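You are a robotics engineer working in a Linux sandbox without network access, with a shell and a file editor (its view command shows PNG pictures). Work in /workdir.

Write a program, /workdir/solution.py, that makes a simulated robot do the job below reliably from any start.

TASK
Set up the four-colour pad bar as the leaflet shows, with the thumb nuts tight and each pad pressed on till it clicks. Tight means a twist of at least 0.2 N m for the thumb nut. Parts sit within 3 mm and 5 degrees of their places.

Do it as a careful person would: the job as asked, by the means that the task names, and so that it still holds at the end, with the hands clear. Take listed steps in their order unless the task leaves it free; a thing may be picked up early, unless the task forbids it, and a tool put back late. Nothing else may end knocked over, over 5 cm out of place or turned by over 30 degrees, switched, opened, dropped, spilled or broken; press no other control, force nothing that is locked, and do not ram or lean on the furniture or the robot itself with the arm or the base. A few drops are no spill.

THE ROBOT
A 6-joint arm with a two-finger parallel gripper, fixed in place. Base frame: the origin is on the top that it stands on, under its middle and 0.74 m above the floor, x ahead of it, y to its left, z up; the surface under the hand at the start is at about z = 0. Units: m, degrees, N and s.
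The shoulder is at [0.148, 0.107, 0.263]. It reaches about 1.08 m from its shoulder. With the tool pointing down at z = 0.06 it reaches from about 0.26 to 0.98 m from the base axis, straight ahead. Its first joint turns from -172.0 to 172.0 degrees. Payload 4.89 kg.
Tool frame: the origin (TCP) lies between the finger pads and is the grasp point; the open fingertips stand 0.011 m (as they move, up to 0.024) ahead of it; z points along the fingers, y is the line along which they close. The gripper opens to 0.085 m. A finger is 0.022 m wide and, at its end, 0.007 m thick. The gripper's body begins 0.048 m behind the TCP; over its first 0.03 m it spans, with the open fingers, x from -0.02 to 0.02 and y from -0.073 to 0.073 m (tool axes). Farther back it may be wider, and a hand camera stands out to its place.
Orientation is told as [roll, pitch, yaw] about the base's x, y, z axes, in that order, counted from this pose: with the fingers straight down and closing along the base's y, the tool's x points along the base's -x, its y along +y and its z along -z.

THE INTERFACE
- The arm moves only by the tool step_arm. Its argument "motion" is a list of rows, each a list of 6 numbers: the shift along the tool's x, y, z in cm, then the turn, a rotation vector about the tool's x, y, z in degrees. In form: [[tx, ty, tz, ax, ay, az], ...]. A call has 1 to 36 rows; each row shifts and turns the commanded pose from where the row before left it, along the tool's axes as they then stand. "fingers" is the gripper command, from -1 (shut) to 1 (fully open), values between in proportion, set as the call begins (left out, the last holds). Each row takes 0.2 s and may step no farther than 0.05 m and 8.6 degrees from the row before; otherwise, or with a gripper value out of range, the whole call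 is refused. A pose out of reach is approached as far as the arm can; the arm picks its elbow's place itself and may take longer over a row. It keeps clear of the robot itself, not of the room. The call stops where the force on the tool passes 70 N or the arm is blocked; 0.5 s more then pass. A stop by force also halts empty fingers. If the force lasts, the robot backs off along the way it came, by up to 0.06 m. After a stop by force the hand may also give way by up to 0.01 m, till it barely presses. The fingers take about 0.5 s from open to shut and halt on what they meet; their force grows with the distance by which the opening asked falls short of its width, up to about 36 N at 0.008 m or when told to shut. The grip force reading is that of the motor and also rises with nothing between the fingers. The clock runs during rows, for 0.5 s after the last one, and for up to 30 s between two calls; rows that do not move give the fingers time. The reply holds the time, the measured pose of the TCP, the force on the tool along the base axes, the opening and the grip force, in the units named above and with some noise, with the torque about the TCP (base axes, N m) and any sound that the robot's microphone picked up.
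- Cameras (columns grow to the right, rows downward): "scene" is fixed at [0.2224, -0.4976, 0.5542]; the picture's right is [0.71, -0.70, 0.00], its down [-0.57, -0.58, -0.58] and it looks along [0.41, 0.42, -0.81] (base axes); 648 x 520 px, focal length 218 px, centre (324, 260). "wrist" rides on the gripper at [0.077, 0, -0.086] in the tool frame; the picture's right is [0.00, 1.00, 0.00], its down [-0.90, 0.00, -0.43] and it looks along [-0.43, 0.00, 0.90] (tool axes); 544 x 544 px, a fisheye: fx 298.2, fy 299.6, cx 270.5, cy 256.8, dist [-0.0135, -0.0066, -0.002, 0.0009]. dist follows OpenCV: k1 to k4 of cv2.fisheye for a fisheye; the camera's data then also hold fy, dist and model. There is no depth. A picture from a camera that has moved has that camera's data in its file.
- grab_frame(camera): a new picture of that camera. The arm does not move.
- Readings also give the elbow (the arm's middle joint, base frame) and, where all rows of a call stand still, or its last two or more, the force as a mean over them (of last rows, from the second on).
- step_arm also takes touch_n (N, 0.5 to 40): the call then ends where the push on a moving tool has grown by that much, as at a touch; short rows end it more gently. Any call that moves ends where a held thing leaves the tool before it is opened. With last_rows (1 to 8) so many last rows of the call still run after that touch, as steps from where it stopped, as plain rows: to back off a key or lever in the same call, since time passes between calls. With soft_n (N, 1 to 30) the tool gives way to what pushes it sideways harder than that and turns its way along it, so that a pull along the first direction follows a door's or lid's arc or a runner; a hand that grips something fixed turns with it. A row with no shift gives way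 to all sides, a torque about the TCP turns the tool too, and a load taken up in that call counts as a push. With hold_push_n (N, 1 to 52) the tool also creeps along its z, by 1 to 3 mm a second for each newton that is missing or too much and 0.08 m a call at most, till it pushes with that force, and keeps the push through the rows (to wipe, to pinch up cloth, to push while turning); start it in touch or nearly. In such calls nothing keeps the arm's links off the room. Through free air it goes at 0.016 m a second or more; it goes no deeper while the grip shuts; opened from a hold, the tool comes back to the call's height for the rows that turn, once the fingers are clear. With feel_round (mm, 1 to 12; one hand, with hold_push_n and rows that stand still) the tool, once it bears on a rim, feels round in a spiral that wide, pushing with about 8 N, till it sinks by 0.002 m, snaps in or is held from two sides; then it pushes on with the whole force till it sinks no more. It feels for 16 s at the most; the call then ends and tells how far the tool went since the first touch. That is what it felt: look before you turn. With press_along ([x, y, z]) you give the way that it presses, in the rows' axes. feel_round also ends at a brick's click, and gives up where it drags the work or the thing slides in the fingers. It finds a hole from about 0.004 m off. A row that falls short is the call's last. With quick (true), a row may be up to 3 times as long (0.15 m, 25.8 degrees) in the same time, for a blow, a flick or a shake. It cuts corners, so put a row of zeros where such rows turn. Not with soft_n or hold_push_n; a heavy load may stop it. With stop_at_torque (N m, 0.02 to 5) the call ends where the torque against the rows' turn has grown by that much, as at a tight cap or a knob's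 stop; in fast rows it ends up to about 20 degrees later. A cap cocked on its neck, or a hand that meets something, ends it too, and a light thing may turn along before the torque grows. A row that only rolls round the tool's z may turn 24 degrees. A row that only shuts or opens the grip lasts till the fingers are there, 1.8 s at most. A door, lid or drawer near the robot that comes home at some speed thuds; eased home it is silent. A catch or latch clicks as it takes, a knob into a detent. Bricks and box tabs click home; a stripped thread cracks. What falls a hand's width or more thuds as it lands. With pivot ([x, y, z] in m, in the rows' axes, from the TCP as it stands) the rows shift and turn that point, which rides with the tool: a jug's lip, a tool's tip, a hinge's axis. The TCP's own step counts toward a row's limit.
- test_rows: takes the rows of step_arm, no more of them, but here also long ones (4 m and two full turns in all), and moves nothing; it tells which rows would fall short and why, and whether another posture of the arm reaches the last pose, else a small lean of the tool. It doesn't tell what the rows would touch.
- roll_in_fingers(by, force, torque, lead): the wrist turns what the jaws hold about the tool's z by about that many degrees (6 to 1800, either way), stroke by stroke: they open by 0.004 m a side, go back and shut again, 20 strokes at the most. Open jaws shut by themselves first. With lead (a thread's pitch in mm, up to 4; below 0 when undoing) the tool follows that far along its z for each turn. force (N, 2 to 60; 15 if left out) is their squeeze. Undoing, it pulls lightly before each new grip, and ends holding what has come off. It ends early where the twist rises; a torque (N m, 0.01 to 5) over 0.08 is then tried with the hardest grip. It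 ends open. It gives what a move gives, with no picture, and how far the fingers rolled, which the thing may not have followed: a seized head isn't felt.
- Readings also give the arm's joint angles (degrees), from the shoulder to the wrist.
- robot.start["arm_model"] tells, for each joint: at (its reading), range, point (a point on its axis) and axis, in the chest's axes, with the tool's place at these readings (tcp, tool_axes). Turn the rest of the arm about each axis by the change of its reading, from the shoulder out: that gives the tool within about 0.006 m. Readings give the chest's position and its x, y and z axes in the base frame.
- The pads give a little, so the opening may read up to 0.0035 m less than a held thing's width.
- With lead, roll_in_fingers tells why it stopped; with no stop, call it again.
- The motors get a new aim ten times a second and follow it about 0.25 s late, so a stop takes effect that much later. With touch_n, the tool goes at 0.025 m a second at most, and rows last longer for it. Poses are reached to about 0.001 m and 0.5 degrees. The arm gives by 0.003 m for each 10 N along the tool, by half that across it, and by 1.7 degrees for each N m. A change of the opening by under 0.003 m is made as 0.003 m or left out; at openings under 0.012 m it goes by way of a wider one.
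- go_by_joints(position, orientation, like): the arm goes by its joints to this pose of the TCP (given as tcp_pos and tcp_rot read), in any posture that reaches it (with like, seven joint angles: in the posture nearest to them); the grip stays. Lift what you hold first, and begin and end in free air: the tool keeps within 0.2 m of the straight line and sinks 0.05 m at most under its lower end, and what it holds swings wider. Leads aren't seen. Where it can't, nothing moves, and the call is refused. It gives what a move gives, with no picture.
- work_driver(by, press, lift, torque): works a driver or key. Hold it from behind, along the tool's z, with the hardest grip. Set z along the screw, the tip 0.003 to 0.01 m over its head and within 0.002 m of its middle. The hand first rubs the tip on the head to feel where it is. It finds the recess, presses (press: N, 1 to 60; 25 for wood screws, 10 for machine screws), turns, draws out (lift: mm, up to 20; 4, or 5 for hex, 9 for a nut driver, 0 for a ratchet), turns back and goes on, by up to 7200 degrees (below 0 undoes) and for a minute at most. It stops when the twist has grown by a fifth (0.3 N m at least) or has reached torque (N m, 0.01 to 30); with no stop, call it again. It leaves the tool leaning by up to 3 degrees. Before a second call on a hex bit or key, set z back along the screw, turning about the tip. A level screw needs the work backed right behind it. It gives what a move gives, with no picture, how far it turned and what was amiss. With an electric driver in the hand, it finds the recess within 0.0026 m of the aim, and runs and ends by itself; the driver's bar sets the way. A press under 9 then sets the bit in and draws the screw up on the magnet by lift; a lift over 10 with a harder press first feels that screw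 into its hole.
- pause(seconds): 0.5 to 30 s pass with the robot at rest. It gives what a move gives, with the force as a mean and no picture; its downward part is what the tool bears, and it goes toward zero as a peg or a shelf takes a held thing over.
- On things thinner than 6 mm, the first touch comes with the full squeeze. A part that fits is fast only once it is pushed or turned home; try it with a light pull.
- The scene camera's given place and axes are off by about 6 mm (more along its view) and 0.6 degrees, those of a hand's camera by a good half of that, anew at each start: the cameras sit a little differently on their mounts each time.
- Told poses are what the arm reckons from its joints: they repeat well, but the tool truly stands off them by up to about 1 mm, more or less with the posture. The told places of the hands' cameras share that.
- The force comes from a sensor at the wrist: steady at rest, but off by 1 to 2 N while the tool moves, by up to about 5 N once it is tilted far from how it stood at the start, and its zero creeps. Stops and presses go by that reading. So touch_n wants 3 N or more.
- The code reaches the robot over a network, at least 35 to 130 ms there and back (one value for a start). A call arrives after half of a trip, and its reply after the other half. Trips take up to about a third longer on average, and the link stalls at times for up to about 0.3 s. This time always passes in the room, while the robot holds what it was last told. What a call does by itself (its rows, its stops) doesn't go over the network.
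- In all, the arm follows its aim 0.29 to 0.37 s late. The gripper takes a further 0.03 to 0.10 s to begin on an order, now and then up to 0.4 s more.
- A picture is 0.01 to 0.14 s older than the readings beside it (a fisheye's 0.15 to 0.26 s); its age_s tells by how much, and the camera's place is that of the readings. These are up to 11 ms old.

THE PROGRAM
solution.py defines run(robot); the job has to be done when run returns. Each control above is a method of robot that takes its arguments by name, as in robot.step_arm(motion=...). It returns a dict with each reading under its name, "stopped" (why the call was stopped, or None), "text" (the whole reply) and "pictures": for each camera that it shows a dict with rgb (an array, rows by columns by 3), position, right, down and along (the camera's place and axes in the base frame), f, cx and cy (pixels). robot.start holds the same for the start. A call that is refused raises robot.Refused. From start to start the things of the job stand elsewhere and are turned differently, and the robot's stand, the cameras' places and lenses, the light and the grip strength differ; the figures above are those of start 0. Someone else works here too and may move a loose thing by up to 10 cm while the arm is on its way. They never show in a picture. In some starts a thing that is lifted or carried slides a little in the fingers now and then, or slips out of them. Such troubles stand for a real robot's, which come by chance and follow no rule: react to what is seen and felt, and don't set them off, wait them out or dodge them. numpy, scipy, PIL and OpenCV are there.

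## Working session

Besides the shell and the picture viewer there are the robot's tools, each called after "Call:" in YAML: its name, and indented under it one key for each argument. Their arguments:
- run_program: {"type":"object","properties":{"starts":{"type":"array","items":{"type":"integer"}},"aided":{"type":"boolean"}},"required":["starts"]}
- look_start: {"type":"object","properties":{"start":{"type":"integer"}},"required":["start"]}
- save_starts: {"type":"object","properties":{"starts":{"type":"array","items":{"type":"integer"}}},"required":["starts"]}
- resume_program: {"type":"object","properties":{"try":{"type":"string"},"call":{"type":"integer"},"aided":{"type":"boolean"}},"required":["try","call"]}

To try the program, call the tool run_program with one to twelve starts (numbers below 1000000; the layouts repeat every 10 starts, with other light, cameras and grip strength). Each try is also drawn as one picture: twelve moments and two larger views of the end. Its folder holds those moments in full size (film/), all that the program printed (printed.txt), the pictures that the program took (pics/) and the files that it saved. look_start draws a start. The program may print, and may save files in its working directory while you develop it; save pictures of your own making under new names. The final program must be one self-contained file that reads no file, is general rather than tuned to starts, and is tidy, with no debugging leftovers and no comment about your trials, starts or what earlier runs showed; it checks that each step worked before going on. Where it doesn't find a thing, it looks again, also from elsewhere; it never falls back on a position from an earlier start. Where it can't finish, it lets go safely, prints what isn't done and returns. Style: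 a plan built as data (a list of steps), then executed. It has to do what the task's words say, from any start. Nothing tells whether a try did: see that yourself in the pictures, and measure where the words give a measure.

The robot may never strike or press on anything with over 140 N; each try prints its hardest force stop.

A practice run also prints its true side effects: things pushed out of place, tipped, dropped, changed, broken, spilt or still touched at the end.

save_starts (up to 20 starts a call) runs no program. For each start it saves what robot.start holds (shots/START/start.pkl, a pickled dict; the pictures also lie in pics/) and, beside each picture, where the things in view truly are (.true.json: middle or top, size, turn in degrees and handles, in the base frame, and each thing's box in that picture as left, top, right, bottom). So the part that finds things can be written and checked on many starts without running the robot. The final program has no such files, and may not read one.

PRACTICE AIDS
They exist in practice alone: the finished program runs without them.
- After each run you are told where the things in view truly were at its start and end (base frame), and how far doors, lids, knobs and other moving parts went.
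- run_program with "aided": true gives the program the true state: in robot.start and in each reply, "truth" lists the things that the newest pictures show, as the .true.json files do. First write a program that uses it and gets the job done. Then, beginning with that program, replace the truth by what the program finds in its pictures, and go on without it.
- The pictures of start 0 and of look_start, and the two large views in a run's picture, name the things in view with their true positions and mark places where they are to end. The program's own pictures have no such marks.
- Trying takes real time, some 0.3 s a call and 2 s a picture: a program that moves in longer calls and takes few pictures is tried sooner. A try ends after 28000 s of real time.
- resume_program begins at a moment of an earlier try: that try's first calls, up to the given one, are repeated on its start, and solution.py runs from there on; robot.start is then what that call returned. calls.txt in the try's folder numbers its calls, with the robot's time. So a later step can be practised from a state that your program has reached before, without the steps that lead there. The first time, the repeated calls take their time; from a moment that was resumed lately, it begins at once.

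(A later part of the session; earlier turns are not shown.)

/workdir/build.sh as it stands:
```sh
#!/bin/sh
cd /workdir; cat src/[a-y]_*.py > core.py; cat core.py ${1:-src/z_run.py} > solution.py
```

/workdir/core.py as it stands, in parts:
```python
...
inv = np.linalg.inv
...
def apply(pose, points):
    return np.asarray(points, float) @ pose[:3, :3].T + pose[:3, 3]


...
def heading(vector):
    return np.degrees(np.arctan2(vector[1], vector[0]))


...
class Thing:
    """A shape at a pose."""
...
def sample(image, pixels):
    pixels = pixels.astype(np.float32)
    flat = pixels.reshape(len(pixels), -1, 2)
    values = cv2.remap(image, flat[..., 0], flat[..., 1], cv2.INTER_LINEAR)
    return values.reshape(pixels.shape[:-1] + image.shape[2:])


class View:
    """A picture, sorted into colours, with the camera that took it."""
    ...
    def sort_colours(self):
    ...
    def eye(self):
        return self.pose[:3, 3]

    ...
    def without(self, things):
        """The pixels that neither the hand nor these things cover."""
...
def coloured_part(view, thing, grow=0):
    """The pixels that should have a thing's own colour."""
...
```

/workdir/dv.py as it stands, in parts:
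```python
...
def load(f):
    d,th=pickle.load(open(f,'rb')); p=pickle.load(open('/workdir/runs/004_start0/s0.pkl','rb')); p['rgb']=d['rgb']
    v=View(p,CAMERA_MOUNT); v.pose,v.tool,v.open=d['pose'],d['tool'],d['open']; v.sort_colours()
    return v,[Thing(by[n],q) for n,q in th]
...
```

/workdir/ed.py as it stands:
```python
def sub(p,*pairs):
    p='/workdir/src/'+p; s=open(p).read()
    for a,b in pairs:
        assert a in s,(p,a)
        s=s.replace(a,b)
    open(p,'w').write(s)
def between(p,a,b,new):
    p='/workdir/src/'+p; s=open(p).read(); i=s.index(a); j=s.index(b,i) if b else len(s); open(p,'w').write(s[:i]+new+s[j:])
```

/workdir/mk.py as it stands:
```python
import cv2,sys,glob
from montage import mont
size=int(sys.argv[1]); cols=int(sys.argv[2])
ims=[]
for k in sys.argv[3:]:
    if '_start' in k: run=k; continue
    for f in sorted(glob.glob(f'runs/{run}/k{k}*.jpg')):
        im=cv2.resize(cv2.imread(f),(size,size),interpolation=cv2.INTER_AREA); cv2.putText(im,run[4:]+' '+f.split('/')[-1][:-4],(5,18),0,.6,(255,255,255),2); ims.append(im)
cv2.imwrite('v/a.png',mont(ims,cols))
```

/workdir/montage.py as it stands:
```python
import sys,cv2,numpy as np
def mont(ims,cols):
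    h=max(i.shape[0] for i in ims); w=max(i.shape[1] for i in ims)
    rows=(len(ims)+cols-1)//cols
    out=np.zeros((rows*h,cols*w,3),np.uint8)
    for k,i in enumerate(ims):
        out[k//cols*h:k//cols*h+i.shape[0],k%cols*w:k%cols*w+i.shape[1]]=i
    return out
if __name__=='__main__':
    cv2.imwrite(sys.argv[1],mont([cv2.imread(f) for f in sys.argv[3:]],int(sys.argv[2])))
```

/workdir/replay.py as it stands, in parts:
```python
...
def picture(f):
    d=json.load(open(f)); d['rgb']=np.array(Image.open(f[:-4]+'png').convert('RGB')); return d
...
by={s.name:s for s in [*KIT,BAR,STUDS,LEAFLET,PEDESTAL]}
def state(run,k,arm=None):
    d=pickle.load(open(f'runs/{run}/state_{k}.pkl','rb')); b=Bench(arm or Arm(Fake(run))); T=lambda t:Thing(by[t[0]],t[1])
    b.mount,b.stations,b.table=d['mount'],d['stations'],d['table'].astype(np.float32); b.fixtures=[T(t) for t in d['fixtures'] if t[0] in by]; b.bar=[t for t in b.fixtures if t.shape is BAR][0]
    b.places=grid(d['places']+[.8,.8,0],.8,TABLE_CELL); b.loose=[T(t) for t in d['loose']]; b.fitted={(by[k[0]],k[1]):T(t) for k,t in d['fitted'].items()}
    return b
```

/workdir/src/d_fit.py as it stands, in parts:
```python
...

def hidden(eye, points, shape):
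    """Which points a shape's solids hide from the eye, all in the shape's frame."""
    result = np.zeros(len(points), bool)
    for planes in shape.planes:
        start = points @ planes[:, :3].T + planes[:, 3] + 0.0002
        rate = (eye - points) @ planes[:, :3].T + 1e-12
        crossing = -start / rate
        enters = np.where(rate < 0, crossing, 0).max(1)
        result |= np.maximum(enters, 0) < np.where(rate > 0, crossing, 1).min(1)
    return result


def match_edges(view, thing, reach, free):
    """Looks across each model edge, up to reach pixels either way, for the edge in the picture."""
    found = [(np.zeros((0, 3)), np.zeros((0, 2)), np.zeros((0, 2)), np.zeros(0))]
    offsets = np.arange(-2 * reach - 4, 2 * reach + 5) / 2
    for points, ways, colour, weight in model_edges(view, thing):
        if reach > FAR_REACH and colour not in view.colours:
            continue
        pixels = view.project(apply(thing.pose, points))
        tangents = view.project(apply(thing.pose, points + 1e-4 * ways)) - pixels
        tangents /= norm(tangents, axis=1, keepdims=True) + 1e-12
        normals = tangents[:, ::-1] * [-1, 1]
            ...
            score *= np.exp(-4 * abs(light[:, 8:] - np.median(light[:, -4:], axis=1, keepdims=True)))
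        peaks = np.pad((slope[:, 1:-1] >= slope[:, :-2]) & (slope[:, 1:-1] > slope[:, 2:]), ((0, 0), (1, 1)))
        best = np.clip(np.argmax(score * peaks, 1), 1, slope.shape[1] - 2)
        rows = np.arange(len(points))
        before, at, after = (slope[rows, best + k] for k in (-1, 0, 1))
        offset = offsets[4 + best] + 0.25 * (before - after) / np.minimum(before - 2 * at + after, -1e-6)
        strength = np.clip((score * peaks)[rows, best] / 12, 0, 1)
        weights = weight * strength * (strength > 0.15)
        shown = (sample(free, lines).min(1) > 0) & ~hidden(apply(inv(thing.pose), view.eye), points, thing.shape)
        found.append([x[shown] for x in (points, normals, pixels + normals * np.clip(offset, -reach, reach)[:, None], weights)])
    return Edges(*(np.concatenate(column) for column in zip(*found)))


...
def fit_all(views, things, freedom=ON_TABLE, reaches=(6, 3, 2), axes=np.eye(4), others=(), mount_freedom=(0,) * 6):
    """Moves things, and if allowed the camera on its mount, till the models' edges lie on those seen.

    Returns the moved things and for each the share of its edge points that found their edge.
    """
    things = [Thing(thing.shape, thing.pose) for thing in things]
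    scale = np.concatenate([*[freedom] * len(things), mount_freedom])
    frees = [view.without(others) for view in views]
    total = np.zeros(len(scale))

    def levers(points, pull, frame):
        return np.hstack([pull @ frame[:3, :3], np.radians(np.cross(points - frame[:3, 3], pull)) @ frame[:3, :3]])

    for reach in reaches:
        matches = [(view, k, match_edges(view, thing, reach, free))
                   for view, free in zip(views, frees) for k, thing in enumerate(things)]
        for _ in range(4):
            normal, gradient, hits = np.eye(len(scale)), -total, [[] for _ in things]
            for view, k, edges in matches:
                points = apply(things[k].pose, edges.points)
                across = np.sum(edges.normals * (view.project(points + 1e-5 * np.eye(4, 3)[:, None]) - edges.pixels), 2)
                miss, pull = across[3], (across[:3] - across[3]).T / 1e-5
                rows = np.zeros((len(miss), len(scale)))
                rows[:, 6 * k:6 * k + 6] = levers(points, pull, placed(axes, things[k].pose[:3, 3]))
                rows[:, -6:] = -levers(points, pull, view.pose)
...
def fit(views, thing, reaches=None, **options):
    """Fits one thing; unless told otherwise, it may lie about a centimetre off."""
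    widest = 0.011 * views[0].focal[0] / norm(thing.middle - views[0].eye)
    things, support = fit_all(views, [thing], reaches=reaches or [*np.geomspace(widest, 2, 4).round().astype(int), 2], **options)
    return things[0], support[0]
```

```bash
cd /workdir && cat dv.py && cat > /tmp/e.py <<'EOF'
import sys; sys.path.insert(0,'/workdir')
from ed import *
between('d_fit.py','def hidden(','    found = [(np.zeros((0, 3))','''def hidden(eye, points, things):
    """Which points some things hide from the eye."""
    result = np.zeros(len(points), bool)
    for thing in things:
        own_eye, own_points = (apply(inv(thing.pose), p) for p in (eye, points))
        for planes in thing.shape.planes:
            start = own_points @ planes[:, :3].T + planes[:, 3] + 0.0002
            rate = (own_eye - own_points) @ planes[:, :3].T + 1e-12
            crossing = -start / rate
            enters = np.where(rate < 0, crossing, 0).max(1)
            result |= np.maximum(enters, 0) < np.where(rate > 0, crossing, 1).min(1)
    return result


def match_edges(view, thing, reach, others):
    """Looks across each model edge that is in sight, up to reach pixels either way, for the edge in the picture."""
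''')
sub('d_fit.py',
('''        shown = (sample(free, lines).min(1) > 0) & ~hidden(apply(inv(thing.pose), view.eye), points, thing.shape)
''','''        shown = (sample(view.open, lines).min(1) > 0) & ~hidden(view.eye, apply(thing.pose, points), [thing, *others])
'''),
('''    frees = [view.without(others) for view in views]
''',''),
('''        matches = [(view, k, match_edges(view, thing, reach, free))
                   for view, free in zip(views, frees) for k, thing in enumerate(things)]
''','''        matches = [(view, k, match_edges(view, thing, reach, others)) for view in views for k, thing in enumerate(things)]
'''))
EOF
python /tmp/e.py && ./build.sh && cat > w2.py <<'EOF'
from replay import *
import pickle,os
core.log=lambda *a:None
def loadk(f):
    d,things=pickle.load(open(f,'rb'))
    v=View.__new__(View); run=os.path.dirname(f)
    j=json.load(open(run+'/pics/000_wrist.json'))
    v.rgb=d['rgb'].astype(np.float32); v.pose=d['pose']; v.tool=d['tool']; v.open=d['open']; v.focal=np.array([j['f'],j['fy']]); v.centre=np.array([j['cx'],j['cy']]); v.dist=j['dist']; v.sort_colours()
    return v,[Thing(by[n],p) for n,p in things]
if __name__=='__main__':
  for s in (2,5,6,7,8):
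    run=f'015_start{s}'; b=state(run,0); fs=sorted(glob.glob(f'runs/{run}/k*_set.pkl')); L=[loadk(f) for f in fs]; done=[]
    print(run)
    for k,(v,(t,)) in enumerate(L):
        def test(t,others):
            p,sup=fit([v],t,(4,3,2,2),others=others)
            d=inv(t.pose)@p.pose
            m=(coloured_part(v,p,-2)&v.open)>0
            return f"{t.shape.name:13s} {d[:2,3]*1000} {heading(d[:,0]):5.1f} sup {sup:.2f} col {v.colours[t.shape.colour][m].mean():.2f}"
        line=test(t,[b.bar]+done); done.append(t)
        if k+4<len(L): line+='  | absent: '+test(L[k+4][1][0],[b.bar]+done)
        if 8<=k<12: line+='  | '+test(L[k-4][1][0],[b.bar]+[x for x in done if x is not L[k-4][1][0]])
        print(' ',line)
EOF
python w2.py
```

```text
from core import *
from montage import mont
import glob
by={s.name:s for s in [*KIT,BAR,STUDS]}
def load(f):
    d,th=pickle.load(open(f,'rb')); p=pickle.load(open('/workdir/runs/004_start0/s0.pkl','rb')); p['rgb']=d['rgb']
    v=View(p,CAMERA_MOUNT); v.pose,v.tool,v.open=d['pose'],d['tool'],d['open']; v.sort_colours()
    return v,[Thing(by[n],q) for n,q in th]
def crop(v,things,u,half=60,k=4):
    im=cv2.resize(np.clip(v.rgb*1.2,0,255).astype(np.uint8)[:,:,::-1],None,fx=k,fy=k,interpolation=cv2.INTER_CUBIC)
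    for t in things:
        for pts,ways,o,w in model_edges(v,t):
            for q in v.project(apply(t.pose,pts)): cv2.circle(im,tuple(np.round(((q+.5)*k-.5)*8).astype(int).tolist()),8,(255,255,0) if o else (255,0,255),-1,shift=3)
    h=half*k; u=(np.array(u)*k).astype(int); return cv2.copyMakeBorder(im,h,h,h,h,0)[u[1]:u[1]+2*h,u[0]:u[0]+2*h].copy()
015_start2
  green spacer  [-0.02  0.2 ]  -0.0 sup 1.00 col 0.98  | absent: holder        [-0.35  1.78]  -4.0 sup 0.19 col 0.01
  red spacer    [-0.31  0.35]  -0.1 sup 1.00 col 0.98  | absent: holder        [-1.24 -0.49]   1.2 sup 0.14 col 0.00
  blue spacer   [-0.07  0.29]  -0.1 sup 0.94 col 0.99  | absent: holder        [ 1.32 -0.97]   1.3 sup 0.21 col 0.06
  yellow spacer [-0.2  0.1]   0.2 sup 0.98 col 0.99  | absent: holder        [ 1.48 -0.81]   1.0 sup 0.24 col 0.01
  holder        [-0.23  0.21]   0.0 sup 0.93 col 0.99  | absent: nut           [ 0.43 -0.49]   0.0 sup 0.14 col 0.00
  holder        [-0.36  0.15]  -0.2 sup 0.94 col 0.99  | absent: nut           [ 0.14 -0.15]  -0.1 sup 0.21 col 0.00
  holder        [0.09 0.45]  -0.1 sup 0.94 col 0.99  | absent: nut           [-0.19 -0.32]  -5.6 sup 0.27 col 0.00
  holder        [-0.32 -0.07]  -0.2 sup 0.93 col 0.99  | absent: nut           [-0.4   0.01]   0.9 sup 0.24 col 0.00
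  nut           [-0.26 -0.04]   1.3 sup 0.76 col 1.00  | absent: green pad     [ 0.02 -0.92]  -0.2 sup 0.15 col 0.00  | holder        [-0.17  0.27]  -0.7 sup 0.99 col 0.85
  nut           [-0.25 -0.21]   7.1 sup 0.78 col 1.00  | absent: red pad       [-0.74 -1.02]   0.1 sup 0.16 col 0.00  | holder        [-0.57  0.28]  -0.7 sup 0.85 col 0.83
  nut           [-0.24 -0.46]  -1.0 sup 0.83 col 1.00  | absent: blue pad      [-0.92  1.51]   5.4 sup 0.32 col 0.00  | holder        [0.02 0.28]  -0.2 sup 0.92 col 0.82
  nut           [-0.26 -0.2 ]   0.1 sup 0.88 col 1.00  | absent: yellow pad    [-1.52  1.14]   1.4 sup 0.18 col 0.00  | holder        [-0.5   0.08]  -0.1 sup 0.92 col 0.84
  green pad     [ 0.96 -0.32]  -2.1 sup 0.93 col 1.00
  red pad       [0.07 1.  ]  -0.2 sup 0.96 col 1.00
  blue pad      [0.53 0.44]   0.8 sup 0.93 col 1.00
  yellow pad    [-0.05  0.42]  -3.1 sup 0.92 col 1.00
015_start5
  green spacer  [0.14 0.67]   0.1 sup 1.00 col 0.98  | absent: holder        [-0.2 -1.4]   2.5 sup 0.22 col 0.02
  red spacer    [-0.15  0.63]  -0.3 sup 1.00 col 0.98  | absent: holder        [-0.65 -1.14]   1.6 sup 0.16 col 0.01
  blue spacer   [0.17 0.71]  -0.2 sup 1.00 col 0.98  | absent: holder        [-1.31 -0.34]   1.0 sup 0.12 col 0.04
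  yellow spacer [ 0.52 -0.1 ]   0.2 sup 1.00 col 0.98  | absent: holder        [-0.29 -1.61]   2.7 sup 0.22 col 0.01
  holder        [0.63 0.02]  -0.4 sup 0.94 col 0.99  | absent: nut           [0.07 0.1 ]  -2.8 sup 0.16 col 0.00
  holder        [0.09 0.05]  -0.2 sup 0.93 col 0.99  | absent: nut           [-0.18 -0.13]   5.4 sup 0.26 col 0.00
  holder        [0.21 0.53]  -0.1 sup 0.91 col 0.99  | absent: nut           [-0.22  0.25]  -8.2 sup 0.24 col 0.00
  holder        [0.22 0.38]  -0.3 sup 0.89 col 0.99  | absent: nut           [-0.12  0.03]   2.9 sup 0.20 col 0.00
  nut           [ 0.22 -0.34]  -0.0 sup 0.92 col 1.00  | absent: green pad     [ 0.13 -0.  ]  -3.3 sup 0.17 col 0.00  | holder        [0.48 0.53]  -2.4 sup 0.91 col 0.85
  nut           [-0.23 -0.25]   1.2 sup 0.91 col 1.00  | absent: red pad       [-0.7  -1.67]  -5.0 sup 0.24 col 0.00  | holder        [-0.5   0.37]  -0.8 sup 0.98 col 0.89
  nut           [-0.18  0.03]  -3.0 sup 0.84 col 1.00  | absent: blue pad      [-1.14 -1.09]  -0.7 sup 0.18 col 0.00  | holder        [0.06 0.38]  -0.1 sup 0.90 col 0.87
  nut           [-0.47  0.02]  -0.3 sup 0.95 col 1.00  | absent: yellow pad    [-1.92 -1.18]   3.3 sup 0.30 col 0.00  | holder        [-0.26  0.36]  -0.2 sup 0.94 col 0.84
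  green pad     [-0.13 -1.68]   2.1 sup 0.92 col 1.00
  red pad       [-0.59  0.67]   2.9 sup 0.95 col 1.00
  blue pad      [-0.19  0.4 ]  -0.3 sup 0.92 col 1.00
  yellow pad    [-0.38  0.23]   1.0 sup 0.91 col 1.00
015_start6
  green spacer  [ 0.1  -0.13]   0.0 sup 1.00 col 0.98  | absent: holder        [-1.39 -0.59]   1.4 sup 0.12 col 0.00
  red spacer    [ 0.01 -0.07]  -0.3 sup 0.99 col 0.98  | absent: holder        [-1.56 -0.58]   1.6 sup 0.17 col 0.00
  blue spacer   [0.07 0.26]   0.1 sup 0.99 col 0.98  | absent: holder        [-0.94 -0.72]   1.1 sup 0.16 col 0.05
  yellow spacer [-0.13  0.85]   0.0 sup 0.98 col 0.98  | absent: holder        [-1.1  -0.27]   1.0 sup 0.27 col 0.00
  holder        [0.35 0.31]   0.2 sup 0.92 col 0.98  | absent: nut           [-0.27  0.14]   3.8 sup 0.27 col 0.00
  holder        [-0.67  0.63]  -0.4 sup 0.95 col 0.99  | absent: nut           [0.44 0.06]  -0.2 sup 0.19 col 0.39
  holder        [-0.12 -0.09]   0.1 sup 0.98 col 0.98  | absent: nut           [-0.09  0.52]  -1.3 sup 0.26 col 0.00
  holder        [ 0.47 -0.18]  -0.2 sup 0.96 col 0.99  | absent: nut           [ 0.48 -0.26]  -0.2 sup 0.19 col 0.00
  nut           [-0.11  0.32]   0.0 sup 0.93 col 1.00  | absent: green pad     [1.44 0.25]  -3.6 sup 0.31 col 0.00  | holder        [-0.59  0.52]  -1.3 sup 0.99 col 0.89
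  nut           [-0.24  0.19]   0.4 sup 0.98 col 1.00  | absent: red pad       [-1.72  0.46]   2.4 sup 0.27 col 0.00  | holder        [-0.39 -0.09]  -0.3 sup 0.92 col 0.88
  nut           [-0.34  0.49]   1.3 sup 0.93 col 1.00  | absent: blue pad      [-0.5   1.88]  -1.9 sup 0.29 col 0.00  | holder        [-0.26 -0.35]   0.2 sup 0.94 col 0.88
  nut           [-0.1   0.53]   0.3 sup 0.82 col 1.00  | absent: yellow pad    [-0.23  1.96]   1.5 sup 0.24 col 0.00  | holder        [ 0.15 -0.26]  -0.2 sup 0.92 col 0.87
  green pad     [ 0.79 -0.79]  -5.1 sup 0.94 col 1.00
  red pad       [-0.23  0.74]   0.7 sup 0.96 col 1.00
  blue pad      [-0.53 -0.07]   2.3 sup 0.91 col 1.00
  yellow pad    [ 0.05 -0.47]   2.2 sup 0.93 col 1.00
015_start7
  green spacer  [ 0.   -0.68]  -0.1 sup 0.99 col 0.98  | absent: holder        [-1.24  0.55]  -1.8 sup 0.20 col 0.00
  red spacer    [-0.25 -0.51]  -0.2 sup 1.00 col 0.98  | absent: holder        [-0.97  0.82]  -1.9 sup 0.16 col 0.01
  blue spacer   [ 0.37 -0.37]  -0.0 sup 1.00 col 0.98  | absent: holder        [-1.07  0.41]  -1.1 sup 0.13 col 0.04
  yellow spacer [ 0.29 -0.03]  -0.1 sup 1.00 col 0.98  | absent: holder        [-0.63  1.21]  -1.4 sup 0.27 col 0.00
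  holder        [ 0.72 -0.17]  -0.1 sup 0.95 col 0.98  | absent: nut           [-0.16 -0.14]  -6.8 sup 0.27 col 0.44
  holder        [0.55 0.17]   0.1 sup 0.93 col 0.99  | absent: nut           [-0.05  0.36]   6.2 sup 0.26 col 0.03
  holder        [-0.47 -0.04]   0.1 sup 0.94 col 0.99  | absent: nut           [-0.13  0.35]   6.6 sup 0.30 col 0.05
  holder        [ 0.33 -0.26]  -0.1 sup 0.99 col 0.99  | absent: nut           [-0.27  0.12]   1.8 sup 0.22 col 0.07
  nut           [-0.39 -0.15]  -1.5 sup 0.89 col 1.00  | absent: green pad     [ 0.24 -0.34]   0.2 sup 0.18 col 0.00  | holder        [ 0.38 -0.31]  -0.1 sup 0.95 col 0.85
  nut           [-0.13  0.13]  -0.1 sup 0.78 col 1.00  | absent: red pad       [-0.08  1.36]   5.4 sup 0.23 col 0.00  | holder        [ 0.61 -0.09]   0.0 sup 0.94 col 0.86
  nut           [-0.12  0.13]  -0.8 sup 0.92 col 1.00  | absent: blue pad      [-1.31 -0.63]  -3.0 sup 0.21 col 0.00  | holder        [-0.18  0.83]  -2.6 sup 0.92 col 0.84
  nut           [-0.3   0.15]   0.1 sup 0.81 col 1.00  | absent: yellow pad    [-1.43  0.26]  -1.8 sup 0.26 col 0.00  | holder        [ 0.37 -0.2 ]  -0.1 sup 0.92 col 0.84
  green pad     [-0.29 -0.19]   0.4 sup 0.92 col 1.00
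  red pad       [ 0.39 -0.58]  -2.0 sup 0.93 col 1.00
  blue pad      [1.6  1.25]  -1.7 sup 0.95 col 1.00
  yellow pad    [ 0.5 -0.2]  -0.3 sup 0.92 col 1.00
015_start8
  green spacer  [ 0.74 -0.56]   0.1 sup 0.89 col 0.98  | absent: holder        [-1.26  0.68]  -0.4 sup 0.38 col 0.01
  red spacer    [ 0.61 -0.29]   0.1 sup 0.88 col 0.98  | absent: holder        [-0.61  0.94]  -0.7 sup 0.29 col 0.01
  blue spacer   [ 0.78 -0.45]   0.3 sup 0.86 col 0.97  | absent: holder        [-0.48  0.37]  -0.7 sup 0.31 col 0.03
  yellow spacer [-0.46 -0.58]   0.2 sup 0.95 col 0.98  | absent: holder        [-0.28  0.83]   0.2 sup 0.39 col 0.01
  holder        [0.88 0.22]   0.0 sup 0.61 col 0.99  | absent: nut           [0.05 0.6 ]  -0.4 sup 0.24 col 0.00
  holder        [ 0.33 -0.14]   0.4 sup 0.54 col 0.99  | absent: nut           [0.13 0.26]  -4.3 sup 0.20 col 0.00
  holder        [ 0.63 -0.12]   0.5 sup 0.49 col 0.99  | absent: nut           [-0.29 -0.26]   5.1 sup 0.22 col 0.00
  holder        [ 0.29 -0.16]   0.4 sup 0.52 col 0.99  | absent: nut           [ 0.05 -0.31]   5.0 sup 0.36 col 0.00
  nut           [-0.07  0.25]  -0.6 sup 0.84 col 1.00  | absent: green pad     [ 2.28 -0.74]   2.3 sup 0.21 col 0.00  | holder        [0.65 0.09]   0.1 sup 0.60 col 0.77
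  nut           [-0.13  0.46]  -0.2 sup 0.87 col 1.00  | absent: red pad       [-0.13 -0.28]  -0.2 sup 0.25 col 0.12  | holder        [ 0.67 -0.12]   0.1 sup 0.60 col 0.75
  nut           [0.01 0.53] -10.4 sup 0.82 col 1.00  | absent: blue pad      [-2.96  1.01]   1.3 sup 0.38 col 0.00  | holder        [ 0.36 -0.13]  -0.0 sup 0.76 col 0.66
  nut           [-0.12 -0.22]  -4.0 sup 0.80 col 1.00  | absent: yellow pad    [-0.29 -0.81]  -0.6 sup 0.17 col 0.00  | holder        [-0.36  0.63]  -1.5 sup 0.67 col 0.73
  green pad     [-0.31 -0.58]  -2.6 sup 0.90 col 1.00
  red pad       [ 0.47 -0.13]   0.5 sup 0.91 col 1.00
  blue pad      [0.08 0.68]   4.9 sup 0.94 col 1.00
  yellow pad    [-0.12 -0.57]   0.6 sup 0.90 col 1.00
```

```bash
cd /workdir && for s in 0 2 3 5 6 7 8 9; do echo -n "$s: "; head -700 runs/015_start$s/calls.txt | awk '{if($4=="test_rows"){n++}else{if(n>1)printf "%d@%s ",n,$1;n=0}}END{print ""}' | cut -c1-300; done; python - <<'EOF'
import json
for s in range(20):
    j=json.load(open(f'/workdir/shots/{s}/pics/000_scene.json')); print(s,j['position'],end='; ')
EOF
python mk.py 600 2 015_start8 '0[5-9]?_set' '0[6-9]?_hand' >/dev/null; ls runs/015_start8/*set.jpg | sed -n 5,6p
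```

```text
0: 2@61 2@78 2@95 2@112 2@121 2@127 2@144 3@162 2@179 2@199 2@208 2@229 2@238 5@258 4@279 2@320 4@328 2@369 4@377 2@419 4@427 
2: 2@61 2@70 2@76 2@93 2@110 2@119 2@125 2@142 4@161 3@179 2@196 2@213 2@222 2@228 3@246 2@265 2@286 2@295 2@301 2@320 2@329 2@335 2@354 2@363 2@369 2@390 2@411 2@434 
3: 2@62 
5: 8@12 8@34 2@75 2@92 2@111 2@120 2@126 2@143 6@158 4@179 3@197 2@215 2@232 2@241 2@247 2@264 5@284 4@305 3@325 2@344 2@363 2@372 2@378 2@421 2@426 2@431 2@437 2@442 2@447 2@453 2@458 2@463 2@469 2@474 2@479 2@485 2@526 2@547 2@568 
6: 2@61 2@78 2@95 2@121 2@130 2@136 4@155 3@174 2@191 2@208 2@217 2@223 5@243 4@264 4@276 4@288 4@300 4@312 3@332 2@351 2@370 2@379 2@385 2@410 2@439 2@460 
7: 2@61 2@78 2@95 2@104 2@110 2@127 4@159 3@177 2@194 2@211 2@220 2@226 5@246 4@267 3@287 2@306 2@315 2@321 2@340 2@349 2@356 2@377 2@398 2@435 
8: 2@61 2@78 2@95 2@112 2@129 2@139 2@156 4@175 3@200 2@244 3@251 2@268 2@286 2@295 2@301 5@323 4@336 3@358 2@370 3@396 2@415 2@434 2@443 2@449 2@476 2@499 2@520 
9: 2@61 2@79 2@96 2@113 2@131 4@150 3@168 2@178 2@196 2@214 2@223 2@229 5@256 5@269 5@277 4@298 3@318 2@337 2@347 2@357 2@367 2@377 
0 [0.2224, -0.4976, 0.5542]; 1 [0.402, -0.6467, 0.7146]; 2 [0.2216, -0.6458, 0.5553]; 3 [0.2196, -0.649, 0.7133]; 4 [0.0545, -0.6486, 0.5555]; 5 [0.3968, 0.6492, 0.5542]; 6 [0.2242, -0.6352, 0.5428]; 7 [0.4007, -0.6456, 0.7152]; 8 [0.0542, -0.6487, 0.5552]; 9 [0.0541, -0.6484, 0.5552]; 10 [0.4003, -0.6475, 0.5537]; 11 [0.4007, -0.646, 0.7149]; 12 [0.2233, -0.6465, 0.5556]; 13 [0.0529, -0.6476, 0.5545]; 14 [0.401, -0.498, 0.7136]; 15 [0.0524, 0.6496, 0.7137]; 16 [0.4018, -0.4968, 0.5545]; 17 [0.4005, -0.4974, 0.7139]; 18 [0.399, -0.6484, 0.5534]; 19 [0.0533, -0.4993, 0.7143]; runs/015_start8/k100_set.jpg
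runs/015_start8/k152_set.jpg
```

```bash
cd /workdir && python mk.py 750 2 015_start8 100_set 152_set
```

```text
(no output)
```

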